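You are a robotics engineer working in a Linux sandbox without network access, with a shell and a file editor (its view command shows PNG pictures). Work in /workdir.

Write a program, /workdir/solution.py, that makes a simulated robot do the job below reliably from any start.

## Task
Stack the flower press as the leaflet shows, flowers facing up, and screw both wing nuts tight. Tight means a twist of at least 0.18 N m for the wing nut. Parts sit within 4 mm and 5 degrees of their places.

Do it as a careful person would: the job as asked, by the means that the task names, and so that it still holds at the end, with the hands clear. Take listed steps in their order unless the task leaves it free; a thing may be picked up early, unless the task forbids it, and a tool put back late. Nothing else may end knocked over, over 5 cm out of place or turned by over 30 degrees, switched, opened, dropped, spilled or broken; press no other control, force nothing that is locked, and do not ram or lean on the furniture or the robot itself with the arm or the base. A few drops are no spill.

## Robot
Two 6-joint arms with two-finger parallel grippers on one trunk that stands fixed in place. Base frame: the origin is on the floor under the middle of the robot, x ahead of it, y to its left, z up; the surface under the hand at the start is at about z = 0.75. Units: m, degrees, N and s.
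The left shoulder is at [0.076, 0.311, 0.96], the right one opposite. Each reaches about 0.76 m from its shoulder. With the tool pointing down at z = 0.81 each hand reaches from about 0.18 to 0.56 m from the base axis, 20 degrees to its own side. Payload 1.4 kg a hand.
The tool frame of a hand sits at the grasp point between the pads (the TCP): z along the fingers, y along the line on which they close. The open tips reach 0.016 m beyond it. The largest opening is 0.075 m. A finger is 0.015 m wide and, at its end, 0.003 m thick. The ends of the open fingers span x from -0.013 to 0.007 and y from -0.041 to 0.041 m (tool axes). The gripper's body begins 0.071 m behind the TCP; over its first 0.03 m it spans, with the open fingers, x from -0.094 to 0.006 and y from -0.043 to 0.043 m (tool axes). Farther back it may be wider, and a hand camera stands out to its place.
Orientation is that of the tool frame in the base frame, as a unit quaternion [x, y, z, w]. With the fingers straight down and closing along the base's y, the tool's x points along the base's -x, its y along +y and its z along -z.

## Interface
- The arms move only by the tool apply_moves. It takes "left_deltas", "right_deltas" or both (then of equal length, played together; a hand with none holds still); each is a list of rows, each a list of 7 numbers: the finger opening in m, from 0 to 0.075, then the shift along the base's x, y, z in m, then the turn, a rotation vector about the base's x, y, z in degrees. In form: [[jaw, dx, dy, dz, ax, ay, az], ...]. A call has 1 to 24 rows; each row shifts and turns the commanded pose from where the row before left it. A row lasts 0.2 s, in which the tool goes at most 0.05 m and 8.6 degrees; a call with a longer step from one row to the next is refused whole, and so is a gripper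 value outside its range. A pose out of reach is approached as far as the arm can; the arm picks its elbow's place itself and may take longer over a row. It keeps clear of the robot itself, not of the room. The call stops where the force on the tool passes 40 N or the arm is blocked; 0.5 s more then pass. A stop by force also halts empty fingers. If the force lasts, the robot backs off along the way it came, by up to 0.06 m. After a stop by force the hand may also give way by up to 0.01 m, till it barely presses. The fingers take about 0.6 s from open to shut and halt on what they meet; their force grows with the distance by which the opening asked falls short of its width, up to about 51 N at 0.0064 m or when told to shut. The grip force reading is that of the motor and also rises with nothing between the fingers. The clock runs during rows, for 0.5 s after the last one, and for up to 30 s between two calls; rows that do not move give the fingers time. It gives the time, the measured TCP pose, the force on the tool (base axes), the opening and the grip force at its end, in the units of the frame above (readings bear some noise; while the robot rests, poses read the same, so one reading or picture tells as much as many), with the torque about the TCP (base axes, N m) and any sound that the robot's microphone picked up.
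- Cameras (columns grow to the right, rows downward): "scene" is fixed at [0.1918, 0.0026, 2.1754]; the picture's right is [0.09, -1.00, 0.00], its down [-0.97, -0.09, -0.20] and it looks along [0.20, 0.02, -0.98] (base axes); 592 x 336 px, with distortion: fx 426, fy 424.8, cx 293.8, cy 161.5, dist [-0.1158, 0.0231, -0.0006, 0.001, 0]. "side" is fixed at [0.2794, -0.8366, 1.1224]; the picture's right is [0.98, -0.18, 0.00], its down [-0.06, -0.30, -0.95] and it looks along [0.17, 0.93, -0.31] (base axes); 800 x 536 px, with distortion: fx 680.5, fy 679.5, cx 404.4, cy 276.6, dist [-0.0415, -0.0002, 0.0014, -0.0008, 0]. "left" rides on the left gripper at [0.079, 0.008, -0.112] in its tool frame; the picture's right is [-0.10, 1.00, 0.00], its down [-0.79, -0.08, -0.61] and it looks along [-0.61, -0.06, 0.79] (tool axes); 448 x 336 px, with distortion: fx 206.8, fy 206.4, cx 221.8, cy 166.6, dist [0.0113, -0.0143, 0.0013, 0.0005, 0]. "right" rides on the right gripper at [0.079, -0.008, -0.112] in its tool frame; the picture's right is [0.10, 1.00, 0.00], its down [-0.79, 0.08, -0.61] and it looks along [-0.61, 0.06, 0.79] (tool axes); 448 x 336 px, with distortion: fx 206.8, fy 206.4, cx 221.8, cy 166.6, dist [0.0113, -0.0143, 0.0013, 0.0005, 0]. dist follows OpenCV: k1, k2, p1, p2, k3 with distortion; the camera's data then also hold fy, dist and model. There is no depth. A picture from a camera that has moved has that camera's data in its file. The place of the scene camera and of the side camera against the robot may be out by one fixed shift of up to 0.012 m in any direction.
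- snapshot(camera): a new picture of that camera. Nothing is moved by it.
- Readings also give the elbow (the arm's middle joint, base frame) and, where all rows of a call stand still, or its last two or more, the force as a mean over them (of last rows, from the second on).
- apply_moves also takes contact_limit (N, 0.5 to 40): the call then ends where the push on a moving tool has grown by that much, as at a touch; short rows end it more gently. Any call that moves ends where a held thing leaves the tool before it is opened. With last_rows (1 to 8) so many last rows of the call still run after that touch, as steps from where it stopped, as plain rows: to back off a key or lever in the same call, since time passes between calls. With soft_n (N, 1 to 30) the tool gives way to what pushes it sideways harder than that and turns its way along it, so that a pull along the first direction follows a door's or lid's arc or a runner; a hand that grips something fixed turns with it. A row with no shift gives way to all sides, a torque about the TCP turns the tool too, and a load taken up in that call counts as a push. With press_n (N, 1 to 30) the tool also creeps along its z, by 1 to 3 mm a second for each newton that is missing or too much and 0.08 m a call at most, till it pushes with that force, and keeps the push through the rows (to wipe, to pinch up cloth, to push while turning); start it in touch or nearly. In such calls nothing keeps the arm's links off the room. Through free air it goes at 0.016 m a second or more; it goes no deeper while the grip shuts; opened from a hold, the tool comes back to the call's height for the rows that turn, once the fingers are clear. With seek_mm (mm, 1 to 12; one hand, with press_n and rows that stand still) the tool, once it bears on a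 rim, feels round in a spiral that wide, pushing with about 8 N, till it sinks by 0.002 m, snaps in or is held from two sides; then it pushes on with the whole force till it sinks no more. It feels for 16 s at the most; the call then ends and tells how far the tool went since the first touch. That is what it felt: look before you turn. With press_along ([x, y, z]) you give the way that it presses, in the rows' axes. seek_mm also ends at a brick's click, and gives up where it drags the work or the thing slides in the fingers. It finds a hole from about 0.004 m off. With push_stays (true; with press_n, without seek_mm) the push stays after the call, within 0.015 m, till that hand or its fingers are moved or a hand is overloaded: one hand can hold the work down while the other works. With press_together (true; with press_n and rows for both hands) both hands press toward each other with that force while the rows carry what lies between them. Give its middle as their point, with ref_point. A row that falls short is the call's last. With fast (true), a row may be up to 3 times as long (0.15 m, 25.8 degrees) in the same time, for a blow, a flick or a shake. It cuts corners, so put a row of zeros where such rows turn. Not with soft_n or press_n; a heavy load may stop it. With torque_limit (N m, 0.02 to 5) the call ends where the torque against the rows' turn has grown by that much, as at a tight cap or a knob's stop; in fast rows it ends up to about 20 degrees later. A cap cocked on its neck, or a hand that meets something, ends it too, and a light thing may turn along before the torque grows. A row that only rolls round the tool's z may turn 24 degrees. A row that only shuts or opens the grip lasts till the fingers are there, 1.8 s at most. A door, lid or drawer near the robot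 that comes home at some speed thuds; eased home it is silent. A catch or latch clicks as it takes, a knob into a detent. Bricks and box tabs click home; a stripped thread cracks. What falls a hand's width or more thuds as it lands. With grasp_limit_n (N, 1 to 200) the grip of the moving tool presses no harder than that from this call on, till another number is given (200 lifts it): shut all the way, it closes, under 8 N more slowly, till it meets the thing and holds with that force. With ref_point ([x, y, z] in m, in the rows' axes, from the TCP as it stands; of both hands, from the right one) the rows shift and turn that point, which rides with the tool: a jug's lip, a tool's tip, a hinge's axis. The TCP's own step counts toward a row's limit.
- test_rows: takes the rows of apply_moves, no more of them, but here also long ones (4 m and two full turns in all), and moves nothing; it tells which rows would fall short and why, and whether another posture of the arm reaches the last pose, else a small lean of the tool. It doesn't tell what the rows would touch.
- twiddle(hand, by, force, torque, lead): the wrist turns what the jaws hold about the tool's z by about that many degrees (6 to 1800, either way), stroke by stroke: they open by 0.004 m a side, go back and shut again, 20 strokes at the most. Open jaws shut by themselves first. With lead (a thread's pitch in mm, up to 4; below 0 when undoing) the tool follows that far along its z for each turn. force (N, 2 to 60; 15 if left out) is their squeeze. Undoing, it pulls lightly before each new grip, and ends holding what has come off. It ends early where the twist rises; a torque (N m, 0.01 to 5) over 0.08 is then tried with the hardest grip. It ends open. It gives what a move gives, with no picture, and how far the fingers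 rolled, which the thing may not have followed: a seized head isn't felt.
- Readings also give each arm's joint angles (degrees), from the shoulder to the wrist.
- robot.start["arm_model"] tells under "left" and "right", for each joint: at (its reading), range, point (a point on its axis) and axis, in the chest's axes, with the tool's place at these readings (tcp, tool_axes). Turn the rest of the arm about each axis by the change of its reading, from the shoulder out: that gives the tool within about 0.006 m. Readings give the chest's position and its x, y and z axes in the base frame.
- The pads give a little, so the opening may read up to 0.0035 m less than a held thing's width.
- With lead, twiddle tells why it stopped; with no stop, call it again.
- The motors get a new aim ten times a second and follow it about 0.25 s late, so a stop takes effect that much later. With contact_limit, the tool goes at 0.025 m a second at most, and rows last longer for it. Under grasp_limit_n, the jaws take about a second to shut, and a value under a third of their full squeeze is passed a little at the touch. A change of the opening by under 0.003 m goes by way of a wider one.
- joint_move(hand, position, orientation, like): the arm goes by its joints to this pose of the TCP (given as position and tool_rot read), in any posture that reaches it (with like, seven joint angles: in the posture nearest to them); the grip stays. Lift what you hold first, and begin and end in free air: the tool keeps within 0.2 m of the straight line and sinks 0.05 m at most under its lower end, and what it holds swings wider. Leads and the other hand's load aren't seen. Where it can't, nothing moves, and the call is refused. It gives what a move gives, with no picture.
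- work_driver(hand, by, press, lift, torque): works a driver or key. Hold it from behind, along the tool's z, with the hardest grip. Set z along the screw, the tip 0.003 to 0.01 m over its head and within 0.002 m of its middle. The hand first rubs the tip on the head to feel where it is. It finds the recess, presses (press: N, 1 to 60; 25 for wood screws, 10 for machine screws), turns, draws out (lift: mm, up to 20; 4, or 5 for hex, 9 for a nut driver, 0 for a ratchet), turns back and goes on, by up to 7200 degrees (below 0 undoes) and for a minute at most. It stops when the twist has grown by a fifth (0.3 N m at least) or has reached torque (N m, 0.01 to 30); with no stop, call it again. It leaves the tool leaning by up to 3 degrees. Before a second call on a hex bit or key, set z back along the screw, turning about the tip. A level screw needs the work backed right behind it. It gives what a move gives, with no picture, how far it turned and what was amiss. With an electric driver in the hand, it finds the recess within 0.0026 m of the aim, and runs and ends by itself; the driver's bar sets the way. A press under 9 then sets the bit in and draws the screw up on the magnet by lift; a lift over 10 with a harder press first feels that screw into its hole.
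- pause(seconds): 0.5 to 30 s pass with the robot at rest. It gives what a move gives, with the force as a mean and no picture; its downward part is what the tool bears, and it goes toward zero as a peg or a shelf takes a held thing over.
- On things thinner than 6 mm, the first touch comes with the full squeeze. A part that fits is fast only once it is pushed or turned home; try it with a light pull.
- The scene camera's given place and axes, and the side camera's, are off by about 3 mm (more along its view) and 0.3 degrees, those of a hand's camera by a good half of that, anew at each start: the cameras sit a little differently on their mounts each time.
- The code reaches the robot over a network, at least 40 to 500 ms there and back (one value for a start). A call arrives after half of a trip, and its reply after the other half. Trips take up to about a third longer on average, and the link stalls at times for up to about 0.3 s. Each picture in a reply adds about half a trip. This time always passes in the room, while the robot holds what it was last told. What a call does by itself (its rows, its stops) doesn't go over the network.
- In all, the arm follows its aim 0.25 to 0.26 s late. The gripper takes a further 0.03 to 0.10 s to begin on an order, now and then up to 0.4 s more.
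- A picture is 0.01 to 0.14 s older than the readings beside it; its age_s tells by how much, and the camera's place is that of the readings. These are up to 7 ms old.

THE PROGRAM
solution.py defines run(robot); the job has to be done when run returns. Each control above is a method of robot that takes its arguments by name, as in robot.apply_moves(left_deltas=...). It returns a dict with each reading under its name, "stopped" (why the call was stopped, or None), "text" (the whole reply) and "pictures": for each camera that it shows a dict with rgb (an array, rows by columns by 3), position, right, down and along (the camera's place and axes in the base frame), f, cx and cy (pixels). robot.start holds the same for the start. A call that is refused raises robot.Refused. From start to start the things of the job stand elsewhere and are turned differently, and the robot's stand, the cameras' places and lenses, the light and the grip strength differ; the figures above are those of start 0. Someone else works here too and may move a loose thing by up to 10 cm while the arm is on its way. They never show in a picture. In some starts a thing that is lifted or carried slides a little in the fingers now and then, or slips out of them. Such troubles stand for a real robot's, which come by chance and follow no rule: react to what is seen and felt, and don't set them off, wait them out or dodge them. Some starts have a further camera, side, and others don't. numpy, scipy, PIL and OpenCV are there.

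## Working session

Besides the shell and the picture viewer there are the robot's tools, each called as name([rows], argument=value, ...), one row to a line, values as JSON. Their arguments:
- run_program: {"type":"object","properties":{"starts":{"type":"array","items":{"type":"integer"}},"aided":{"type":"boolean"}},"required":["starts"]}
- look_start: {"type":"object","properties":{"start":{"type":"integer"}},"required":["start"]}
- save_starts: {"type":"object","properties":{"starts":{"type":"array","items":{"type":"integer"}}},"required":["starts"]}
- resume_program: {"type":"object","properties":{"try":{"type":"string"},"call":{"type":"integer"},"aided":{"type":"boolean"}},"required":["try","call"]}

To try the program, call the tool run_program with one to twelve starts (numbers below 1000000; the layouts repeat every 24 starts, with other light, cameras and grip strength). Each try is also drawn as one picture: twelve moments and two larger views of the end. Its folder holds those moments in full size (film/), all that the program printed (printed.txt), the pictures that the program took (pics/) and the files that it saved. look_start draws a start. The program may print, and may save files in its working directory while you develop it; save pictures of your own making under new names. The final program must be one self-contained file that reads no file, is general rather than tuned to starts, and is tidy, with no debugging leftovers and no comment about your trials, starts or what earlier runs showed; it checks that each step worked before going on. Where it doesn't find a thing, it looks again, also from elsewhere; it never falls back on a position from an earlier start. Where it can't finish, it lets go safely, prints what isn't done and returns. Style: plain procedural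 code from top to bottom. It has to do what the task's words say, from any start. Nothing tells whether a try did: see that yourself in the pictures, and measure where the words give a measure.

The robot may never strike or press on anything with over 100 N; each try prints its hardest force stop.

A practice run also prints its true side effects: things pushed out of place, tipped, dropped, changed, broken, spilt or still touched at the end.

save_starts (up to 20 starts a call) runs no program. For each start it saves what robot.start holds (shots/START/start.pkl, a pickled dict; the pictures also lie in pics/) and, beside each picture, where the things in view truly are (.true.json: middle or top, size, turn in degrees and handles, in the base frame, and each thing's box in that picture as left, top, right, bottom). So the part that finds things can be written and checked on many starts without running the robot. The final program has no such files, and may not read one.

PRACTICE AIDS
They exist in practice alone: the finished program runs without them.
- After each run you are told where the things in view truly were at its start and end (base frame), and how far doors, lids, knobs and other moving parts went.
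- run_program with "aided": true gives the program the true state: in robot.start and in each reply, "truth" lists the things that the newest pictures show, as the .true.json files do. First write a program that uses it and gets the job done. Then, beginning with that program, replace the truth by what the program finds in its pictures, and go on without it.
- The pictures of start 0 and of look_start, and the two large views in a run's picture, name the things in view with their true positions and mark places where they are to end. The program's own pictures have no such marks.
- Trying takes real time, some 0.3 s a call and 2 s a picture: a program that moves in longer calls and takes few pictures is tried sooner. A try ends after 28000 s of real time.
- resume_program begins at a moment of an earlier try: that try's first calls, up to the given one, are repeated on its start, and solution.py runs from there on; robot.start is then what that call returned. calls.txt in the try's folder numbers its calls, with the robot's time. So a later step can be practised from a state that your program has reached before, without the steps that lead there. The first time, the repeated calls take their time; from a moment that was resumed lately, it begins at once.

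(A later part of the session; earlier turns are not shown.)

```bash
cd /workdir; cat src/60_fasten.py src/65_screw.py
```

```text
# ---------------------------------------------------------------- handling washers and wing nuts

def ground_under(view, point):
    """The heights on which a small thing may lie that is seen on the ray through a point."""
    for part in ({'kind': 'board', 'at': state['base'] @ shift(z=stack_height())}, base_part()):
        top = part['at'][2, 3]
        if depth_inside(part, on_level(view, point, top + 0.004)) > -0.002:
            return [top]
    return [TABLE, REST_PLATE, REST_TOP]


def nut_at(view, point, reach):
    """The likeliest wing nut that stands near the ray through a point."""
    return nut_near(view, shift(*on_level(view, point, ground_under(view, point)[0] + RINGS['nut'][2])), reach)


def washer_at(view, point, reach):
    """The likeliest washer near the ray through a point, x across its rest. Its size tells how high it lies."""
    rings = [ring_near(view, 'washer', shift(*on_level(view, point, ground + RINGS['washer'][2])), reach)
             for ground in ground_under(view, point)]
    washer = max(rings, key=lambda ring: ring['fit'])
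    on_rails = washer['at'][2, 3] > REST_TOP
    return {**washer, 'at': washer['at'] @ turn(rest_direction(view, washer) + 90 * (on_rails or state['retry'] % 2))}


def rest_direction(view, washer):
    """The yaw from a washer along its rest, which is reddish."""
    red, _, blue = np.moveaxis(np.log(view['image'] + 8), -1, 0)
    inside = [(x, y, 0) for x in np.linspace(-0.015, 0.067, 12) for y in (-0.014, 0.014)]
    outside = [(x, y, 0) for x in np.linspace(-0.015, 0.067, 12) for y in (-0.024, 0.024)]
    frames = [level(washer['at'], TABLE + 0.005) @ turn(yaw) for yaw in range(0, 360, 4)]
    inner, outer = (sample(red - blue, project(view, np.array([apply(frame, points) for frame in frames])))
                    for points in (inside, outside))
    return 4 * (np.minimum(inner, 0.6).mean(1) - 0.5 * np.minimum(outer, 0.6).mean(1)).argmax()


def small_at(view, part, reach, least):
    """A washer or wing nut as a view shows it near its place; None if it fits less well than asked."""
    found = (nut_at if part['kind'] == 'nut' else washer_at)(view, part['at'][:3, 3], reach)
    return found if found['fit'] > least else None


def look_closely(part):
    return small_at(view_of(part['at'], 0.19), part, 0.015, 0.8 - 0.02 * state['retry'])


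def is_new(part):
    known = [other['at'] for other in state['loose'][part['kind']]] + [bolt_tip(state['base'], side) for side in (1, -1)]
    return min(distance(part['at'], pose) for pose in known) > 0.016


def spot_small(view, kind):
    """Where a view seems to show washers or wing nuts, on the table or on the press."""
    finder, height = find_nuts if kind == 'nut' else find_washers, RINGS[kind][2]
    parts = finder(view, shift(0.52, 0, height + (TABLE if kind == 'nut' else REST_TOP)), (0.66, 1.2))
    if state['stack']:
        parts += finder(view, state['base'] @ shift(z=stack_height() + height), (0.24, 0.09))
    return [part for part in parts if part['fit'] > 0.78 - 0.02 * state['retry']]


def sweep(kind, count):
    """Go over the table with the hands' cameras until so many loose washers or wing nuts are known."""
    for view in itertools.chain(sweep_views(0.27), sweep_views(0.22)):
        for part in spot_small(view, kind):
            part = is_new(part) and look_closely(part)
            if part and is_new(part):
                state['loose'][kind].append(part)
        if len(state['loose'][kind]) >= count:
            return


def look_again_at(part):
    """A known washer or wing nut, freshly seen; it is forgotten if it is no longer there."""
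    fresh = look_closely(part)
    state['loose'][part['kind']] = [other for other in (*state['loose'][part['kind']], fresh) if other and other is not part]
    return fresh


def look_for(kind, hand):
    """The loose washer or wing nut nearest to an arm, freshly seen."""
    for _ in range(4):
        if not state['loose'][kind]:
            sweep(kind, 1)
        if not state['loose'][kind]:
            break
        part = look_again_at(min(state['loose'][kind], key=lambda part: radius_of(hand, part['at'])))
        if part:
            return part
    raise Trouble(f'no loose {kind} is to be seen')


def pinch(kind, heading, pitch):
    """The tool pose, in the frame of a washer or wing nut, that has its ring between the fingertips."""
    below = 0.0045 - 0.003 * np.sin(np.radians(pitch)) if kind == 'nut' else 0.0
    return shift(z=-below) @ hang(heading, pitch) @ shift(x=0.001, z=0.004 - TIP)


def pinch_scores(hand, part, pitch, sways):
    """The grips of one pitch on a small part, and how good each is."""
    grips = np.array([pinch(part['kind'], end + sway, pitch) for end in (0, 180) for sway in sways])
    poses = part['at'] @ grips
    clear = clear_of_press(poses) & clear_of_press(poses, FINGER_BALLS)
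    return grips, comfort(hand, poses, 0.02) - 0.25 * np.abs(np.tile(sways, 2)) - 1000 * ~clear


def held_ring(view):
    """Where the held washer or wing nut is in a view of its hand; it may have slid."""
    held = state['held']
    if width_of(view['camera']) < 0.004:
        raise Trouble(f"the {held['kind']} slipped out of the fingers")
    whole, frame = {**view, 'clear': np.ones_like(view['clear'])}, view['tool'] @ held['at']
    found = nut_near(view, frame, 0.005, 0.00025) if held['kind'] == 'nut' else ring_near(whole, 'washer', frame, 0.005)
    if found['fit'] < 0.45:
        raise Trouble(f"the {held['kind']} is not seen in the fingers")
    frame[:3, 3] = found['at'][:3, 3]
    held['at'] = inverse(view['tool']) @ frame
    return frame


def pick_small(hand, part, grip):
    """Take a washer or wing nut: feel for what it lies on, look once more and shut the fingers on its ring."""
    kind = part['kind']
    ground = part['at'][2, 3] - RINGS[kind][2]
    floor = REST_PLATE if abs(ground - REST_TOP) < 0.0005 else ground
    clearance = apply(part['at'] @ grip, (0.004, 0, TIP))[2] - floor
    opening = 0.03 + 0.012 * abs(grip[0, 1])

    def grip_pose(lift):
        return raised(hand, part['at'] @ grip, lift)

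    def look_again():
        seen_now = small_at(take_view(hand), part, 0.012, 0.58)
        if not seen_now or kind == 'nut' and abs(wrap(yaw_of(seen_now['at']) - yaw_of(part['at']), 180)) > 20:
            raise Trouble(f'the {kind} is not where it was seen')
        part['at'][:2, 3] = seen_now['at'][:2, 3]

    travel(hand, grip_pose(0.045), jaw=opening)
    look_again()
    touch_down(hand, grip_pose(-clearance))
    move(hand, grip_pose(0.035), speed=0.1, settle=2)
    look_again()
    grasp(hand, kind, grip_pose(max(-clearance, 0)), opening)
    state['loose'][kind][:] = [other for other in state['loose'][kind] if other is not part]
    state['held'] = {'kind': kind, 'hand': hand, 'from': part['at'], 'grip': tool_at(hand),
                     'at': inverse(tool_at(hand)) @ part['at'] @ shift(z=0.001 * (kind == 'washer'))}
    state['held']['at'][1, 3] = 0
    rise(hand, 0.05)


def see_tip(view, side, just_seen=False):
    """The tip of a bolt, told by the edges of the press; the hole or the washer at its foot shows if those were mistaken."""
    held, last = state['held'], bolt_tip(state['base'], side)
    tip = bolt_tip(see_base(view, level(state['base'], BASE_TOP), just_seen=just_seen), side)
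    tip[:3, 3] = on_level(view, tip[:3, 3], BASE_TOP + BOLT_HEIGHT)
    radius, _, height = (HOLE_RADIUS, 0, 0) if held and held['kind'] == 'washer' else RINGS['washer']
    if held:
        view = without(view, *(apply(view['tool'] @ held['at'], body) for body in solids(held['kind'])), margin=2)
    foot, fit = round_on_wood(view, np.r_[tip[:2, 3], BASE_TOP + stack_height() + height], radius, 0.01)
    sure = shift(*foot) if fit > 0.33 else last if just_seen else tip
    if distance(sure, tip) > 0.0035:
        tip[:2, 3] = sure[:2, 3]
    state['base'] = level(tip @ shift(-side * BOLT_X), BASE_TOP)
    return tip[:3, 3]


def onto_bolt(hand, side, heading):
    """Bring the held washer or wing nut down over a bolt, with the hand at this heading."""
    held = state['held']
    thickness = RINGS[held['kind']][2]

    def gap_now(just_seen=True):
        view = take_view(hand)
        hole, tip = apply(held_ring(view), (0, 0, -thickness)), see_tip(view, side, just_seen)
        if (tool_at(hand) - aim_of(hand))[2, 3] > 0.009 and hole[2] > tip[2] + 0.001:
            seemed, hole = hole, on_level(view, hole, tip[2])
            held['at'] = inverse(view['tool']) @ shift(*hole - seemed) @ view['tool'] @ held['at']
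        return hole - tip

    def on_tip():
        tool = turn(heading - yaw_of(held['grip'])) @ held['grip']
        tool[:3, 3] += bolt_tip(state['base'], side)[:3, 3] - apply(tool @ held['at'], (0, 0, -thickness))
        return tool

    travel(hand, shift(z=0.03) @ on_tip(), speed=0.15)
    gap_now(just_seen=False)
    if held['kind'] == 'washer':
        lowest = min(apply(on_tip(), (0.004, 0, TIP))[2], BASE_TOP + BOLT_HEIGHT)
        touch = shift(*state['base'][:2, 0] * -0.032 * side, BASE_TOP + stack_height() - lowest) @ on_tip()
    else:
        touch = on_tip() @ shift(y=0.0045)
    touch_down(hand, touch)
    move(hand, shift(z=0.025) @ touch, shift(z=0.02) @ on_tip(), speed=0.1, settle=1)
    find_bolt(hand, gap_now, 0.0008, *((0.013, 0.0042) if held['kind'] == 'washer' else (0.011, 0.0013)))


def washer_is_on(view, side):
    seat = shift(*see_tip(view, side)[:2], BASE_TOP + stack_height() + RINGS['washer'][2])
    return ring_near(view, 'washer', seat, 0.002)['fit'] > 0.65


def put_on_washer(side):
    if state['retry'] and washer_is_on(view_of(bolt_tip(state['base'], side), 0.16), side):
        return
    tip, options = bolt_tip(state['base'], side), []
    washer = look_for('washer', 'left' if tip[1, 3] > 0 else 'right')
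    for hand, pitch in itertools.product(SIDE, (0, 8, 16, 24, 32)):
        grips, scores = pinch_scores(hand, washer, pitch, (0, 12, -12, 24, -24))
        headings = azimuth_of(hand, tip) + np.arange(-90, 91, 10)
        places = np.array([shift(*tip[:3, 3]) @ pinch('washer', heading, pitch) for heading in headings])
        there = comfort(hand, places, 0.03) - 0.03 * np.abs(wrap(headings - yaw_of(tip) - 90 - 90 * side))
        options.append((scores.max() + there.max() - 0.5 * pitch, hand, grips[scores.argmax()], headings[there.argmax()]))
    score, hand, grip, heading = max(options, key=lambda option: option[0])
    if score < -100:
        raise Trouble('the washer is out of reach')
    park(PARTNER[hand])
    pick_small(hand, washer, grip)
    onto_bolt(hand, side, heading)
    let_go(hand, 0.034)
    if not washer_is_on(take_view(hand), side):
        raise Trouble('the washer does not lie round the bolt')


# ---------------------------------------------------------------- screwing on the wing nuts

def nut_seat():
    """The height of the top of a wing nut's boss when it has run down."""
    return BASE_TOP + stack_height() + RINGS['washer'][2] + RINGS['nut'][2]


def plan_strokes(side):
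    """The hand that turns the nut on a bolt, its pitch, and the heading in the middle of its strokes."""
    tip, options = bolt_tip(state['base'], side), []
    for hand, pitch in itertools.product(SIDE, range(0, 31, 5)):
        middle = azimuth_of(hand, tip)
        poses = np.array([shift(*tip[:3, 3]) @ pinch('nut', middle + sway, pitch) for sway in range(-95, 96, 19)])
        options.append((comfort(hand, poses, 0.02).min() - 0.8 * pitch - 20 * radius_of(hand, tip), hand, pitch, middle))
    score, hand, pitch, middle = max(options)
    if score < -100:
        raise Trouble('the bolt is out of reach')
    return hand, pitch, middle


def move_nut(nut, takers, pitch, base):
    """Move a wing nut to a spot by the base's place, or on the full press, where one of the takers can take it.

    False if no hand can do that.
    """
    press = {'kind': 'base', 'at': base}
    room = cv2.distanceTransform(bare_table(survey()[0]).astype(np.uint8), cv2.DIST_L2, 3) * MAP_STEP
    free = (room > 0.035) & footprint(press, 0.2) & ~footprint(press, 0.06) & ~footprint(base_part(), 0.05)
    on_top = [apply(base, (x, 0, stack_height())) for x in (0, -0.025, 0.025) if 'board' in state['stack']]
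    spots = np.array([shift(*spot) @ shift(z=RINGS['nut'][2]) for spot in (*on_top, *map_grid()[::10, ::10][free[::10, ::10]])])

    def access(hand, lean):
        poses = spots[:, None] @ np.array([pinch('nut', heading, lean) for heading in range(0, 360, 15)])
        return poses, comfort(hand, poses, 0.03) - 1000 * ~(clear_of_press(poses) & clear_of_press(poses, FINGER_BALLS))

    again = np.max([access(hand, pitch)[1] for hand in takers], axis=0)
    again = ndimage.minimum_filter1d(np.maximum(again, np.roll(again, 12, axis=1)), 3, mode='wrap')
    again -= 20 * np.linalg.norm(spots[:, None, :2, 3] - base[:2, 3], axis=-1)
    options = []
    for hand, lean in itertools.product(SIDE, (0, 10, 20, 30, 36, 42, 46)):
        grips, first = pinch_scores(hand, nut, lean, range(-60, 61, 10))
        places, second = access(hand, lean)
        best = np.unravel_index((second + again).argmax(), second.shape)
        options.append((first.max() + (second + again)[best] - 0.3 * lean, hand, grips[first.argmax()], places[best], best[0]))
    score, hand, grip, place, spot = max(options, key=lambda option: option[0])
    if score < -100 or radius_of(hand, nut['at']) > 0.66:
        return False
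    pick_small(hand, nut, grip)
    nut['at'] = level(place @ state['held']['at'], spots[spot, 2, 3])
    put_down(hand, nut['at'])
    state['loose']['nut'].append(nut)
    return True


def push_nut(nut):
    """Bring a wing nut that is too far off to be taken nearer, by pushing it sideways with the flat of the fingers."""
    bare = bare_table(survey()[0]) | round_nuts()
    room = cv2.distanceTransform(bare.astype(np.uint8), cv2.DIST_L2, 3) * MAP_STEP
    options = []
    for hand, sway, lean, length, side in itertools.product(SIDE, range(-50, 51, 5), (50, 54, 58, 60), (0.04, 0.08), (0, 1)):
        direction = azimuth_of(hand, nut['at']) + sway
        out = turn(direction)[:3, 0]
        touch = reaching_out(np.r_[nut['at'][:2, 3], TABLE + 0.005] + 0.005 * out, direction, lean)[side]
        ahead = 0.97 * touch[:2, 0] - 0.24 * out[:2]
        poses = np.array([shift(*way) @ touch for way in (-0.028 * touch[:2, 0], (0, 0), length * ahead)])
        end = shift(*ahead * length) @ nut['at']
        lane = nut['at'][:3, 3] + np.linspace(-0.02, length, 8)[:, None] * np.r_[ahead, 0]
        if ease(hand, poses).min() > -7 and clear_of_press(poses).all() and sample(room, map_pixels(lane[None])).min() > 0.02:
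            cost = (1000 * min(radius_of(arm, end) for arm in SIDE) + 0.8 * abs(wrap(direction - yaw_of(nut['at']), 180))
                    + 3 * max(8 - ease(hand, poses).min(), 0) + 3 * lean)
            options.append((cost, hand, poses[0], poses[2][:2, 3] - poses[0][:2, 3]))
    if not options:
        raise Trouble('the wing nut is out of reach')
    _, hand, start, way = min(options, key=lambda option: option[0])
    travel(hand, raised(hand, start, 0.04), jaw=0.005)
    slide(hand, start, way)
    clear = tool_at(hand) @ shift(-0.015)
    move(hand, clear, raised(hand, clear, 0.05), speed=0.08)
    nut['at'] = shift(*0.7 * way) @ nut['at']
    nut.update(small_at(view_of(nut['at'], 0.19), nut, 0.05, 0.75) or {})


def bear_on(hand, pose, force):
    follow(hand, [nudge(aim_of(hand), bearing_down(hand, pose, force), aim_of(hand), t) for t in [*eased(8), 1]])


def stroke_poses(side, step, end):
    """The poses that turn the held nut clockwise by steps, until the hand is so far past its middle heading."""
    nut, axis = state['nuts'][side], shift(*bolt_tip(state['base'], side)[:2, 3])
    start = tool_at(nut['hand'])
    angle = max(wrap(yaw_of(start) - nut['middle']) + end, 1)
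    return [axis @ turn(-a) @ inverse(axis) @ start for a in np.linspace(0, angle, int(angle / step) + 2)]


def stroke(side, force):
    """Turn the held nut as far as the wrist goes, pressing on it. True if it met resistance on the way."""
    nut = state['nuts'][side]
    hand, poses = nut['hand'], stroke_poses(side, 8, 90)
    bear_on(hand, poses[0], force)
    stopped = follow(hand, [bearing_down(hand, pose, force) for pose in poses[1:]], torque_limit=0.12)
    turns = (wrap(yaw_of(poses[0]) - yaw_of(tool_at(hand)) - 90) + 90) / 360
    nut['height'] = max(nut['height'] - THREAD_PITCH * turns, nut_seat())
    return stopped is not None


def release_nut(side):
    nut = state['nuts'][side]
    bear_on(nut['hand'], tool_at(nut['hand']), 0)
    nut['wings'] = yaw_of(tool_at(nut['hand']))
    set_jaw(nut['hand'], 0.05)


def nut_on_bolt(view, side):
    """The yaw of the wings of the nut on a bolt; None if a view shows none there."""
    found = nut_near(view, shift(*see_tip(view, side)[:2], state['nuts'][side]['height']), 0.004, 0.00025)
    return yaw_of(found['at']) if found['fit'] > 0.5 else None


def take_nut(side):
    """Swing back over the nut on a bolt and take it along its wings. False if it is not there."""
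    nut = state['nuts'][side]
    hand = nut['hand']

    def heading():
        return nut['middle'] + 20 + wrap(nut['wings'] - nut['middle'] - 20, 180)

    def grip_pose(heading, lift):
        place = shift(*bolt_tip(state['base'], side)[:2, 3], nut['height'] + lift)
        return place @ pinch('nut', heading, nut['pitch'])

    if distance(tool_at(hand), bolt_tip(state['base'], side)) > 0.02:
        park(PARTNER[hand])
        travel(hand, grip_pose(heading(), 0.03), jaw=0.05)
        nut['felt_at'] = np.inf
    now = nut['middle'] + wrap(yaw_of(tool_at(hand)) - nut['middle'])
    follow(hand, [grip_pose(now + (heading() - now) * t, 0.025) for t in [0, *eased(20), 1]])
    wings = nut_on_bolt(take_view(hand), side)
    if wings is None:
        move(hand, grip_pose(nut['middle'], 0.06), settle=2)
        wings = nut_on_bolt(take_view(hand), side)
    if wings is None:
        return False
    if abs(wrap(wings - nut['wings'], 180)) > 8:
        nut['wings'] = wings
    if abs(heading() - nut['felt_at']) > 30:
        nut['felt_at'], state['jaw'][hand] = heading(), 0.034
        move(hand, grip_pose(heading(), 0.025))
        touch_down(hand, grip_pose(heading(), BASE_TOP + stack_height() + RINGS['nut'][2] - nut['height']))
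    grasp(hand, 'nut', grip_pose(heading(), 0.004), 0.03)
    return True


def put_on_nut(side):
    """Set a wing nut on a bolt and give it its first half turn."""
    state['nuts'].pop(side, None)
    hand, pitch, middle = plan_strokes(side)
    for _ in range(7):
        nut = look_for('nut', hand)
        grips, scores = pinch_scores(hand, nut, pitch, (0, 8, -8, 16, -16))
        if scores.max() > -100:
            break
        if not move_nut(nut, [hand], pitch, state['base']):
            push_nut(nut)
    else:
        raise Trouble('the wing nut is out of reach')
    park(PARTNER[hand])
    pick_small(hand, nut, grips[scores.argmax()])
    onto_bolt(hand, side, middle + 90)
    state['nuts'][side] = {'hand': hand, 'pitch': pitch, 'middle': middle, 'felt_at': middle + 90, 'tight': False,
                           'due': TIGHT, 'height': (tool_at(hand) @ state['held']['at'])[2, 3]}
    state['held'] = None
    stroke(side, 5)
    release_nut(side)


def tighten(side):
    """Turn the held nut on in small steps. True once it is tight, False at the end of the wrist's way.

    The hand bears down hard, so that the press does not turn on the table. The torque asked of the
    wrist is well over the nut's due, as the friction of joints and fingertips is read with it.
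    """
    nut = state['nuts'][side]
    hand, poses = nut['hand'], stroke_poses(side, 4, 112)
    bear_on(hand, poses[0], HOLD_DOWN)
    torques = [0.0] * 12
    for pose in poses[1:]:
        if follow(hand, [bearing_down(hand, pose, HOLD_DOWN)] * 3):
            break
        torques.append(state['reply'][hand + '_moment'][2])
        if np.mean(torques[-2:]) > nut['due'] or np.mean(torques[-12:]) > 0.8 * nut['due']:
            print(f'A wing nut is tight: the wrist reads {torques[-1]:.2f} N m')
            return True
    nut['due'] = max(nut['due'] - 0.03, 0.75 * TIGHT)
    return False


def stays_put(side):
    """Whether the wings of a nut that was let go still stand where the fingers, which lead them, left them."""
    nut = state['nuts'][side]
    rise(nut['hand'], 0.025)
    wings = nut_on_bolt(take_view(nut['hand']), side)
    return wings is not None and abs(wrap(wings - nut['wings'] - 10, 180)) < 32


def screw_down(side):
    """Put a wing nut on a bolt and run it down by half turns, until it is tight."""
    for _ in range(26):
        if side not in state['nuts'] or not take_nut(side):
            put_on_nut(side)
            continue
        nut = state['nuts'][side]
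        nut['tight'] = (nut['tight'] or stroke(side, 12)) and tighten(side)
        release_nut(side)
        if nut['tight'] and stays_put(side):
            return rise(nut['hand'], 0.04)
    raise Trouble('the wing nut does not run down the bolt')
```

```bash
cd /workdir; cat src/95_dev.py probes/hooks.py probes/full.py probes/far.py; cat tools/ed.py
```

```text
# ---- development hooks
import pickle, sys, time
sys.path.insert(0,'/workdir/tools')
from dev import kind_of
LOG=[]; CALLS=[]; DEV={'calls':0}
def say(*a): print('[%d %.0fs]'%(DEV['calls'],state['reply']['t']),*a,flush=True,file=open('say.txt','a'))
def mm(x): return (np.asarray(x)*1000).round(1).tolist()
def tw(x): return mm(x[:3])+np.degrees(x[3:]).round(2).tolist()
class Tap:
    def __init__(s,robot): s.r=robot; s.start=robot.start; s.Refused=robot.Refused
    def snapshot(s,camera):
        o=s.r.snapshot(camera=camera); DEV['calls']+=1; DEV['truth']=o.get('truth')
        LOG.append(dict(cam=camera,pic={k:v for k,v in o['pictures'][camera].items() if k!='rgb'},truth=o.get('truth'),call=DEV['calls'],tag=sys._getframe(2).f_code.co_name,
                        r={k:v for k,v in state['reply'].items() if k not in('pictures','text','arm_model')},errors=dict(state['errors']),scene_twist=state['scene_twist'],extra=__import__('copy').deepcopy({k:state.get(k) for k in('base','watched','held','stack','wall','near_edge','loose','top','nuts')})))
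        return o
    def __getattr__(s,n):
        def f(**k):
            o=getattr(s.r,n)(**k); DEV['calls']+=1
            fr=sys._getframe(1); names=[]
            while fr and len(names)<7: names.append(fr.f_code.co_name); fr=fr.f_back
            CALLS.append(dict(call=DEV['calls'],k={a:(np.float32(b) if 'deltas' in a else b) for a,b in k.items()},by=names,cmd=dict(state['command']),errors=dict(state['errors']),r={a:b for a,b in o.items() if a not in('pictures','arm_model','truth','text')}))
            for l in o['text'].split('\n'):
                if any(w in l for w in('ound','heard','thud','click','crack')): say('SOUND',l[:150])
            if o['stopped']: say('STOP',o['stopped'])
            if n=='joint_move': say('RESYNC',names[1:5]); CALLS.pop()
            return o
        return f
def save_log(): pickle.dump(dict(log=LOG,calls=CALLS,mount=state['mount']),open('log.pkl','wb'))
def checkpoint(name):
    move('left',aim_of('left'))
    pickle.dump(({k:v for k,v in state.items() if k not in('robot','reply')},DEV['calls']),open('ck_%s.pkl'%name,'wb')); say('checkpoint',name)
def restore(robot,path):
    s,DEV['calls']=pickle.load(open(path,'rb')); state.update(s,robot=Tap(robot),reply=robot.start)
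def true_things(kind): return [t for t in DEV['truth'] or [] if kind_of(t)==kind]
def vs_truth(part):
    T=true_things(part['kind'])
    if not T: return None
    t=min(T,key=lambda t:np.linalg.norm(part['at'][:2,3]-t['centre'][:2])); z=.765 if part['kind']=='base' else t['centre'][2]+t['size'][2]/2
    return mm(part['at'][:3,3]-[*t['centre'][:2],z])+[round(float(wrap(yaw_of(part['at'])-t['yaw'],180)),1)]
def show_parts(parts): say([(p['kind'],int(p['covered'])) for p in parts])
_la=look_at
def look_at(hand,part,freedom):
    f=_la(hand,part,freedom); say('look',hand,part['kind'],f and ('%.2f'%f['fit'],tw(untwist(inverse(part['at'])@f['at'])))); return f
_hb=held_over_base
def held_over_base(hand,just_seen=True):
    p=_hb(hand,just_seen); say('own',mm(hole_gaps(state['held']['kind'],p)),'lag',mm((tool_at(hand)-aim_of(hand))[:3,3])); return p
_sf=seen_from_far_end
def seen_from_far_end(hand,kind,pose):
    p=_sf(hand,kind,pose); T=[t for t in true_things(kind) if np.linalg.norm(t['centre'][:2]-state['base'][:2,3])<.03]
    say('   far',mm(hole_gaps(kind,p)),T and max(T,key=lambda t:t['centre'][2])['foot_top_z']); return p
_pt=plan_transfer
def plan_transfer(hand,part):
    o=_pt(hand,part); say('plan',hand,part['kind'],'r %.3f score %.1f'%(radius_of(hand,part['at']),o[0]),to_polar(hand,part['at']@o[1])[3:].round()); return o
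_dr=drag
def drag(hand,part,way): say('drag',part['kind'],mm(way)); _dr(hand,part,way)
_hr=held_ring
def held_ring(view):
    r=_hr(view); DEV['ring']=r; return r
_rn=ring_near
def ring_near(view,kind,frame,reach):
    r=_rn(view,kind,frame,reach); DEV['rfit']=r['fit']; return r
_np=nut_near
def nut_near(view,frame,reach,step=0.0005):
    r=_np(view,frame,reach,step); DEV['rfit']=r['fit']
    if not state['held'] and step<0.0004: say(' nut on bolt %.2f'%r['fit'],mm((r['at']-frame)[:2,3]),round(wrap(yaw_of(r['at'])-yaw_of(view['tool']),180)))
    return r
_st=see_tip
def see_tip(view,side,*a):
    t=_st(view,side,*a); h=state['held']
    if h and 'ring' in DEV: say(' ring-tip',mm(DEV['ring'][:3,3]-t),'fit %.2f'%DEV['rfit'],'held',mm(h['at'][:3,3]),'lag',mm((tool_at(h['hand'])-aim_of(h['hand']))[:3,3]))
    return t
_sa=small_at
def small_at(view,part,reach,least):
    f=_sa(view,part,reach,least); say('small',view['camera'],part['kind'],f and ('%.2f'%f['fit'],mm(f['at'][:3,3]),round(yaw_of(f['at'])),vs_truth(f))); return f
_ps=pick_small
def pick_small(hand,part,grip):
    say('pick',hand,to_polar(hand,part['at']@grip)[3:].round()); _ps(hand,part,grip); say('width',width_of(hand))
def truth_line(*kinds): return [(t['centre'],t['yaw']) for t in DEV['truth'] or [] if kind_of(t) in kinds and (t['centre'][2]>.79 or kind_of(t)=='base')]
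_stroke=stroke
def stroke(side,force):
    n=state['nuts'][side]; hand=n['hand']; z0=tool_at(hand)[2,3]; o=_stroke(side,force); r=state['reply']
    say('stroke',o,'z',mm([z0,tool_at(hand)[2,3],n['height']]),'yaw',round(wrap(yaw_of(tool_at(hand))-n['middle'])),'M',r[hand+'_moment'],'F',r[hand+'_wrist_force'],'w',width_of(hand),truth_line('nut','base')); return o
_tg=tighten
def tighten(side):
    n=state['nuts'][side]; hand=n['hand']; c=len(CALLS); o=_tg(side)
    say('tight',o,[x['r'][hand+'_moment'][2] for x in CALLS[c:]],'F',state['reply'][hand+'_wrist_force'],truth_line('nut','base')); return o
def stepper(f):
    def g(*a):
        f(*a)
        DEV['n']=DEV.get('n',0)+1; checkpoint('%02d'%DEV['n'])
    return g
get_ready,free_the_blotters,place_base,check_top,put_on_washer,screw_down=map(stepper,(get_ready,free_the_blotters,place_base,check_top,put_on_washer,screw_down))
_td=touch_down
def touch_down(hand,touch):
    z=state['errors'][hand][12]; _td(hand,touch); say('touch',hand,'excess',mm(z-state['errors'][hand][12]),'lag',mm((tool_at(hand)-aim_of(hand))[:3,3]))
_rc=recover
def recover():
    say('TROUBLE',sys.exc_info()[1]); DEV['troubles']=DEV.get('troubles',0)+1
    if DEV['calls']>1400 or DEV['troubles']>DEV.get('most',5): raise KeyboardInterrupt
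    _rc()
_run=run
def run(robot):
    try: _run(Tap(robot))
    except KeyboardInterrupt: say('GAVE UP')
    finally: save_log()
_pe=carry_by_edge
def carry_by_edge(hand,part,way):
    say('edge',vs_truth(part),mm(way)); _pe(hand,part,way)
_sj=set_jaw
def set_jaw(hand,opening,**k):
    w=_sj(hand,opening,**k)
    if k: take_view(hand); say('jaw',opening,w,[(t['centre'],t['yaw']) for t in true_things('yellow')])
    return w
_sl=slide
def slide(hand,start,way):
    take_view(hand); _sl(hand,start,way); take_view(hand); say('slid',hand,to_polar(hand,start)[3:].round(),mm(way),'miss',mm(tool_at(hand)[:3,3]-start[:3,3]-[*way,0]))
def run(robot):
    begin(Tap(robot)); DEV['most']=0
    try:
        get_ready(); sweep('nut',2); free_the_blotters(); place_base()
        say('base',mm(state['base'][:2,3]),yaw_of(state['base']),[mm(n['at'][:2,3]) for n in state['loose']['nut']])
        for _ in range(3):
            parts=off_the_press(survey()[1]); y=next(p for p in parts if p['kind']=='yellow'); say('yellow r %.3f'%radius_of('right',y['at']),round(yaw_of(y['at'])))
            if radius_of('right',y['at'])<.635 or _==2: break
            across=y['at'][:2,1]*np.sign(y['at'][:2,1]@(shoulder('right')[:2]-y['at'][:2,3]))
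            carry_by_edge('right',y,across*.035)
        for _ in range(6):
            far=[n for n in state['loose']['nut'] if min(radius_of(h,n['at']) for h in SIDE)>.64]
            if not far: break
            nut=look_again_at(far[0]); say('far nut',nut and [round(radius_of(h,nut['at']),3) for h in SIDE])
            if not move_nut(nut,SIDE,0,state['base']): push_nut(nut)
        survey()
    except Trouble as e: say('TROUBLE',e)
    finally: save_log()
def sub(path,old,new,count=1):
    s=open(path).read(); assert old in s,(path,old); open(path,'w').write(s.replace(old,new,count))
def swap(path,name,new):
    """replace top-level def name by new text"""
    import re
    s=open(path).read(); m=re.search(r'^def %s\(.*?(?=^\S|\Z)'%name,s.replace('\ndef %s('%name,'\ndef %s('%name),re.S|re.M)
    a=s.index('def %s('%name) if s.startswith('def %s('%name) else s.index('\ndef %s('%name)+1
    m=re.search(r'^\S',s[a+1:][s[a+1:].index('\n'):],re.M); b=len(s) if not m else a+1+s[a+1:].index('\n')+m.start()
    open(path,'w').write(s[:a]+(new.strip('\n')+'\n\n\n' if new.strip() else '')+s[b:])
```

```bash
cd /workdir; cat src/20_vision.py
```

```text
# ---------------------------------------------------------------- pictures

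def given_pose(picture):
    pose = shift(*picture['position'])
    pose[:3, :3] = Rotation.from_matrix(np.array([picture[axis] for axis in ('right', 'down', 'along')]).T).as_matrix()
    return pose


def camera_on(hand, tool, errors=None):
    errors = state['errors'][hand] if errors is None else errors
    return tool @ state['mount'][hand] @ twist(errors[13:19])


def project(view, points):
    local = apply(inverse(view['at']), points)
    depth = np.maximum(local[..., 2], 1e-3)
    x, y = local[..., 0] / depth, local[..., 1] / depth
    lens = view['lens']
    k1, k2, p1, p2, k3 = lens.get('dist', np.zeros(5))
    r2 = np.minimum(x * x + y * y, 2.5)
    radial = 1 + r2 * (k1 + r2 * (k2 + r2 * k3))
    u = x * radial + 2 * p1 * x * y + p2 * (r2 + 2 * x * x)
    v = y * radial + 2 * p2 * x * y + p1 * (r2 + 2 * y * y)
    return np.stack([lens['f'] * u + lens['cx'], lens.get('fy', lens['f']) * v + lens['cy']], -1)


def sample(image, pixels, border=cv2.BORDER_REPLICATE):
    grid = np.clip(pixels, -999, 9999).astype(np.float32).reshape(len(pixels), -1, 2)
    return cv2.remap(image, grid, None, cv2.INTER_LINEAR, borderMode=border).reshape(pixels.shape[:-1] + image.shape[2:])


def seen(view, pixels):
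    return sample(view['clear'], pixels, cv2.BORDER_CONSTANT) > 0.99


def without(view, *bodies, margin=3):
    """The view, less what these convex bodies (arrays of points) hide."""
    hidden = np.zeros(view['clear'].shape, np.uint8)
    for points in bodies:
        depth = apply(inverse(view['at']), points)[:, 2] - 0.01
        front, behind = np.flatnonzero(depth > 0), np.flatnonzero(depth <= 0)
        if not len(front):
            continue
        cuts = [(points[i] * depth[j] - points[j] * depth[i]) / (depth[j] - depth[i]) for i in front for j in behind]
        pixels = project(view, np.array([*points[front], *cuts]))
        hull = cv2.convexHull(pixels.round().astype(np.int32))
        cv2.fillPoly(hidden, [hull], 1)
        cv2.polylines(hidden, [hull], True, 1, max(1, 2 * margin - 1))
    return {**view, 'clear': view['clear'] * (1 - hidden)}


def gripper_bodies(opening):
    """The fingers and the gripper's body, as points in the tool frame."""
    finger = [(0.004, 0, 0.016), (-0.006, 0, 0.016), (0.004, 0.003, 0.016), (0.004, 0.014, -0.03),
              (0.004, 0.026, -0.064), (0.004, 0, -0.064), (-0.04, 0.003, -0.028), (-0.088, 0.008, -0.06)]
    body = [(x, y, z) for x in (0.004, -0.094) for y in (-0.045, 0.045) for z in (-0.064, -0.13)]
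    return [np.array(body)] + [(np.array(finger) + [0, opening / 2, 0]) * [1, side, 1] for side in (1, -1)]


def arm_bodies(hand):
    """The links of an arm, as points in the base frame."""
    tool = tool_at(hand)
    centre = apply(tool, -WRIST_TO_TCP)
    joints = [shoulder(hand), state['reply'][hand + '_elbow'], centre - 0.074 * tool[:3, 2], centre - [0, 0, 0.11]]
    ball = np.array(list(itertools.product((-0.04, 0.04), repeat=3)))
    links = [np.r_[ball + a, ball + b] for a, b in zip(joints, joints[1:])]
    return links + [apply(tool, body) for body in (*gripper_bodies(OPEN), ball / 2 + state['mount'][hand][:3, 3])]


def take_view(camera):
    picture = state['robot'].snapshot(camera=camera)['pictures'][camera]
    image = picture['rgb'].astype(np.float32)
    clear = np.zeros(image.shape[:2], np.float32)
    clear[2:-2, 2:-2] = 1
    view = {'camera': camera, 'image': image, 'clear': clear, 'bloom': 0.0,
            'lens': {key: picture[key] for key in ('f', 'fy', 'cx', 'cy', 'dist') if key in picture}}
    if camera not in SIDE:
        view.update(given=given_pose(picture), at=given_pose(picture) @ twist(state['scene_twist']))
        return without(view, *arm_bodies('left'), *arm_bodies('right'), margin=1)
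    reading = given_pose(picture) @ inverse(state['mount'][camera])
    tool = true_pose(camera, reading)
    view.update(reading=reading, tool=tool, at=camera_on(camera, tool), bloom=state['errors'][camera][19])
    return without(view, *(apply(tool, body) for body in gripper_bodies(width_of(camera))), margin=5)


def from_above(view, frame, size, step):
    """The picture laid on the xy plane of a frame (rows along x), and where it is valid."""
    x, y = np.meshgrid(*(np.arange(-s / 2, s / 2 + step / 2, step) for s in size), indexing='ij')
    pixels = project(view, apply(frame, np.stack([x, y, 0 * x], -1)))
    return sample(view['image'], pixels), seen(view, pixels)


# ---------------------------------------------------------------- fitting outlines

def outline(kind, step=0.005, holes=True):
    """Points round a part's top face, their outward normals, and the side (4: a hole) of each."""
    length, width, _ = SIZE[kind]
    rows = []
    for side, (nx, ny) in enumerate([(1, 0), (-1, 0), (0, 1), (0, -1)]):
        half = (width if nx else length) / 2 - 0.004
        for s in np.linspace(-half, half, int(2 * half / step * (1.5 if nx else 1)) + 1):
            rows.append((nx * length / 2 + abs(ny) * s, ny * width / 2 + abs(nx) * s, 0, nx, ny, 0, side))
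    if holes and kind != 'base':
        for x, angle in itertools.product((BOLT_X, -BOLT_X), np.arange(12) * np.pi / 6):
            nx, ny = np.cos(angle), np.sin(angle)
            rows.append((x - nx * HOLE_RADIUS, -ny * HOLE_RADIUS, 0, nx, ny, 0, 4))
    rows = np.array(rows)
    return rows[:, :3], rows[:, 3:6], rows[:, 6].astype(int)


def contrast(inside, outside, any_colour):
    """How much an edge stands out; a face counts as brighter than its visible sides and the table."""
    step = inside - outside
    brighter = step.mean(-1)
    return np.where(any_colour, np.maximum(brighter, 0.8 * np.sqrt((step ** 2).mean(-1))), brighter)


def measure_edges(view, pose, model, thickness, reach):
    """Look for each edge point up to reach pixels along its normal; a wide side face counts with both its edges.

    Gives the pixels by which the edge lies outside the model (nan where there is none), their
    derivatives by a twist of the part, and which points are in view.
    """
    local, local_normals, sides = model
    points, normals = apply(pose, local), local_normals @ pose[:3, :3].T
    pixels = project(view, points)
    moves = np.stack([project(view, points + 1e-4 * axis) - pixels for axis in pose[:3, :3].T], -1) / 1e-4
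    along = np.einsum('nij,nj->ni', moves, np.cross([0, 0, 1], local_normals))
    across = np.stack([along[:, 1], -along[:, 0]], -1) / (np.linalg.norm(along, axis=1, keepdims=True) + 1e-9)
    gradient = np.einsum('ni,nij->nj', across, moves)
    flip = np.sign((gradient * local_normals).sum(1, keepdims=True))
    across, gradient = across * flip, gradient * flip

    offsets = np.arange(-reach - 1.25, reach + 1.3, 0.5)
    image = cv2.GaussianBlur(view['image'], (0, 0), 0.5 + reach / 12)
    feet = project(view, points - thickness * pose[:3, 2])
    side_hidden = ((view['at'][:3, 3] - points) * normals).sum(1) < 0
    side_wide = (((feet - pixels) * across).sum(1) > 3.5) & (sides < 4) & (local[:, 2] == 0) & seen(view, feet)
    upper, lower = (sample(image, p[:, None] + across[:, None] * offsets[:, None]) for p in (pixels, feet))
    both = np.prod([np.maximum(contrast(p[:, :-3], p[:, 3:], True) - 3, 0) for p in (upper, lower)], axis=0) ** 0.5
    strength = contrast(upper[:, :-3], upper[:, 3:], side_hidden[:, None])
    strength = np.where(side_wide[:, None], np.maximum(strength, 0) + 0.7 * both, strength)
    middles = offsets[1:-4] + 0.75
    before, here, after = strength[:, :-2], strength[:, 1:-1], strength[:, 2:]
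    peaks = (here >= before) & (here > after) & (here > 5)
    merit = np.where(peaks, np.sqrt(np.clip(here, 0, 60)) * np.exp(-0.8 * (middles / reach) ** 2), 0)
    best = np.arange(len(local)), merit.argmax(1)
    found = middles[best[1]] + 0.25 * (before - after)[best] / np.minimum((before - 2 * here + after)[best], -1e-6)
    visible = seen(view, pixels) & seen(view, pixels + 2 * across) & seen(view, pixels - 2 * across)
    visible &= (sides < 4) | ((gradient * local_normals).sum(1) * HOLE_RADIUS > 2)
    usable = visible & (merit[best] > 0) & seen(view, pixels + across * np.clip(found, -reach, reach)[:, None])
    return np.where(usable, found - view['bloom'], np.nan), np.c_[gradient, np.cross(local, gradient)], visible


def weights_for(misses, scale):
    return np.where(np.isnan(misses), 0, 1 / (1 + (np.nan_to_num(misses) / scale) ** 2) ** 2)


def refine(view, part, freedom, reaches=(6, 4, 2.5, 2.5, 2), pivot=0.0):
    """Fit a part's pose to the edges in a view. Its 'fit' is the share of the outline that agrees.

    The freedom is that of a twist about a pivot on the part's long axis.
    """
    model = part.get('outline') or outline(part['kind'])
    prior = adjoint(shift(-pivot)).T @ np.diag(freedom ** -2.0) @ adjoint(shift(-pivot))
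    pose = part['at']
    for reach in reaches:
        misses, slopes, visible = measure_edges(view, pose, model, SIZE[part['kind']][2], reach)
        step = np.zeros(6)
        for scale in (reach, reach / 2, reach / 3):
            weighted = slopes.T * weights_for(misses - slopes @ step, scale)
            pull = prior @ untwist(inverse(part['at']) @ pose)
            step = np.linalg.solve(weighted @ slopes + prior, weighted @ np.nan_to_num(misses) - pull)
        pose = pose @ twist(step)
    agree = np.abs(np.nan_to_num(misses - slopes @ step, nan=9)) < 1
    sides = [agree[visible & (model[2] == side)] for side in range(5)]
    left = np.nan_to_num(misses - slopes @ step)
    equations = np.c_[slopes, np.ones(len(left)), left] * np.sqrt(weights_for(misses - slopes @ step, 0.7))[:, None]
    return {**part, 'at': pose, 'fit': agree.sum() / max(visible.sum(), 20), 'equations': equations,
            'sides': np.array([s.mean() if len(s) > 3 else np.nan for s in sides])}


def sound(fit, least=0.75):
    return fit['fit'] > least and not np.any(fit['sides'][:4] < 0.35)


def search(view, parts, pivot, freedom, any_colour=False):
    """The twist about a pivot that lays the outlines of the parts best on the picture."""
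    points, normals = [], []
    for part in parts:
        local, local_normals, sides = part.get('outline') or outline(part['kind'], 0.012, holes=False)
        local, local_normals = (np.r_[rows, rows[sides < 2]] for rows in (local, local_normals))
        pose = inverse(pivot) @ part['at']
        points.append(apply(pose, local))
        normals.append(local_normals @ pose[:3, :3].T)
    points, normals = np.concatenate(points), np.concatenate(normals)
    image = cv2.GaussianBlur(view['image'], (0, 0), 1.2)
    dice = np.random.default_rng(0)
    mean, deviation = np.zeros(6), np.diag(freedom)
    for gap in np.linspace(max(0.007, freedom[0]), 0.002, 12):
        tries = mean + dice.standard_normal((400, 6)) @ deviation
        turns = Rotation.from_rotvec(tries[:, 3:]).as_matrix().transpose(0, 2, 1)
        pixels = [project(view, apply(pivot, (points + side * gap * normals) @ turns + tries[:, None, :3]))
                  for side in (-1, 1)]
        inside, outside = (sample(image, p) for p in pixels)
        evidence = np.clip(contrast(inside, outside, any_colour) / 40, -0.5, 1) * (inside.max(-1) > 90)
        scores = np.where(seen(view, pixels[0]) & seen(view, pixels[1]), evidence, 0.4).sum(1)
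        elite = tries[np.argsort(((tries / freedom) ** 2).sum(1) * 0.5 - scores)[:25]]
        mean = elite.mean(0)
        deviation = np.linalg.cholesky(0.85 * np.cov(elite.T) + 0.15 * deviation.T @ deviation).T
    return pivot @ twist(mean) @ inverse(pivot)


# ---------------------------------------------------------------- the whole table

MAP_MIDDLE, MAP_SIZE, MAP_STEP = (0.54, 0.0), (0.72, 1.44), 0.002


def map_pixels(points):
    """Column and row on the map of the table."""
    return ((np.asarray(points)[..., :2] - MAP_MIDDLE + np.array(MAP_SIZE) / 2) / MAP_STEP)[..., ::-1]


def table_map(view, z):
    return from_above(view, shift(*MAP_MIDDLE, z), MAP_SIZE, MAP_STEP)


def rectangles(image, bright):
    """The likeliest places on the map for bright rectangles of the parts' sizes, best first."""
    image = cv2.GaussianBlur(image, (0, 0), 0.7)
    dx, dy = (cv2.Sobel(image, -1, axis, 1 - axis, ksize=1) for axis in (0, 1))
    tensor = np.dstack([(dx * dx).sum(2), 2 * (dx * dy).sum(2), (dy * dy).sum(2)]).reshape(-1, 3)
    solid = cv2.morphologyEx(bright.astype(np.uint8), cv2.MORPH_CLOSE, np.ones((7, 7)))
    middles = np.flatnonzero(cv2.distanceTransform(solid, cv2.DIST_L2, 3) * MAP_STEP > 0.016)[::2]
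    columns, candidates = image.shape[1], []
    for kind in ('base', 'board', 'spacer'):
        points, normals, sides = outline(kind, 0.016, holes=False)
        face = face_points({'kind': kind, 'at': np.eye(4)}, (0.9, 0.65), (5, 3))
        scores, angles = np.zeros(bright.size, np.float32), np.zeros(bright.size)
        for angle in range(0, 180, 2):
            rim, inside = ((apply(turn(angle), p)[:, :2] / MAP_STEP).round().astype(int) @ [columns, 1]
                           for p in (points, face))
            spots = middles[solid.take(middles[:, None] + inside, mode='clip').sum(1) >= len(inside) - 1]
            nx, ny, _ = apply(turn(angle), normals).T
            power = (tensor.take(spots[:, None] + rim, axis=0, mode='clip') * np.c_[nx * nx, nx * ny, ny * ny]).sum(2)
            edge = [np.sqrt(np.clip(power[:, sides == side] / 2500, 0, 1)).mean(1) for side in range(4)]
            score = 0.2 * (edge[0] + edge[1]) + 0.6 * np.sqrt(edge[2] * edge[3])
            better = score > scores[spots]
            scores[spots[better]], angles[spots[better]] = score[better], angle
        scores = scores.reshape(bright.shape)
        for row, column in np.argwhere((scores > 0.55) & (scores == cv2.dilate(scores, np.ones((7, 7))))):
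            x, y = np.array([row, column]) * MAP_STEP + MAP_MIDDLE - np.array(MAP_SIZE) / 2
            pose = shift(x, y, REST_TOP + 0.003) @ turn(angles[row * columns + column])
            candidates.append({'kind': kind, 'at': pose, 'score': scores[row, column]})
    return sorted(candidates, key=lambda candidate: -candidate['score'])


def colour_name(view, part):
    """Which blotter this is, told by its flower; 'spacer' for a plain face."""
    pixels = project(view, face_points(part, (0.72, 0.7), (48, 13)))
    colours = sample(view['image'], pixels)[seen(view, pixels)]
    if len(colours) < 300:
        return None
    paper = np.percentile(colours, 75, axis=0)
    shade = np.log((colours + 8) / (paper + 8))
    tint = shade - shade.mean(1, keepdims=True)
    petals = (np.linalg.norm(tint, axis=1) > 0.12) & (tint[:, 1] < 0.4 * np.abs(tint).max(1)) & (shade.mean(1) < -0.12)
    if petals.mean() < 0.04:
        return 'spacer'
    red, green, blue = colours[petals].mean(0)
    hue = np.degrees(np.arctan2(np.sqrt(3) * (green - blue), 2 * red - green - blue))
    return 'yellow' if hue > 16 else 'pink' if hue > -45 else 'blue'


def overlap(part, other, margin=0.0):
    return (depth_inside(other, face_points(part)) > -margin).mean()


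def light_and_dark(image, valid):
    """Masks of what is bright enough to be a part, and of what is as dark as the table."""
    light = image.max(2)
    rows, columns = (slice(*sorted(map_pixels([(0.34, -0.45), (0.68, 0.45)])[:, i].astype(int))) for i in (1, 0))
    usual = np.percentile(light[rows, columns][valid[rows, columns]], 40)
    ground = cv2.morphologyEx(cv2.blur(light, (7, 7)), cv2.MORPH_OPEN, np.ones((91, 91)))
    dark = light < 1.25 * np.clip(ground, 0.85 * usual, 1.2 * usual) + 8
    pale = cv2.morphologyEx((~dark | ~valid).astype(np.uint8), cv2.MORPH_CLOSE, np.ones((5, 5)))
    leaflet_and_walls = (cv2.morphologyEx(pale, cv2.MORPH_OPEN, np.ones((81, 81)))
                         & cv2.morphologyEx(pale & valid, cv2.MORPH_OPEN, disc(0.095))) > 0
    return ~dark & valid & ~leaflet_and_walls, dark & valid


def find_parts(view):
    """The base, the board and the plates that a view of the whole table shows."""
    image, valid = table_map(view, REST_TOP + 0.003)
    bright, dark = light_and_dark(image, valid)
    candidates = rectangles(image, bright)
    for part in candidates:
        local, normals, _ = outline(part['kind'], 0.01, holes=False)
        part['apart'] = sample(dark.astype(np.float32), map_pixels(apply(part['at'], local + 0.012 * normals))).mean()
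    found = []
    for kind, least_score, least_apart in (('base', 0.72, 0.6), ('spacer', 0.85, 0.7), ('board', 0.62, 0.2),
                                           ('spacer', 0.75, 0.55)):
        fits = []
        for part in candidates:
            if part['kind'] != kind or part['score'] < least_score or part['apart'] < least_apart:
                continue
            if any(overlap(part, other) > (0.5 if other['kind'] == 'base' else 0.75) for other in found):
                continue
            fit = refine(view, part, spread([5, 5, 0.1], [0.1, 0.1, 3]), (2, 1.5, 1.5))
            if kind == 'spacer':
                found.append(fit)
            elif kind == 'base' or colour_name(view, fit) not in BLOTTERS:
                fits.append(fit)
        if fits:
            found.append(max(fits, key=lambda fit: fit['score'] - 0.12 * np.any(fit['sides'][:2] < 0.2)))
    bare = without(view, *(corners(part) for part in found if part['kind'] == 'board'), margin=2)
    found = [{**part, 'kind': colour_name(bare, part)} if part['kind'] == 'spacer' else part for part in found]
    for part in found:
        part['covered'] = any(other['kind'] == 'board' and other is not part and overlap(other, part, 0.004) > 0
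                              for other in found if part['kind'])
    return [part for part in found if part['kind']]
```

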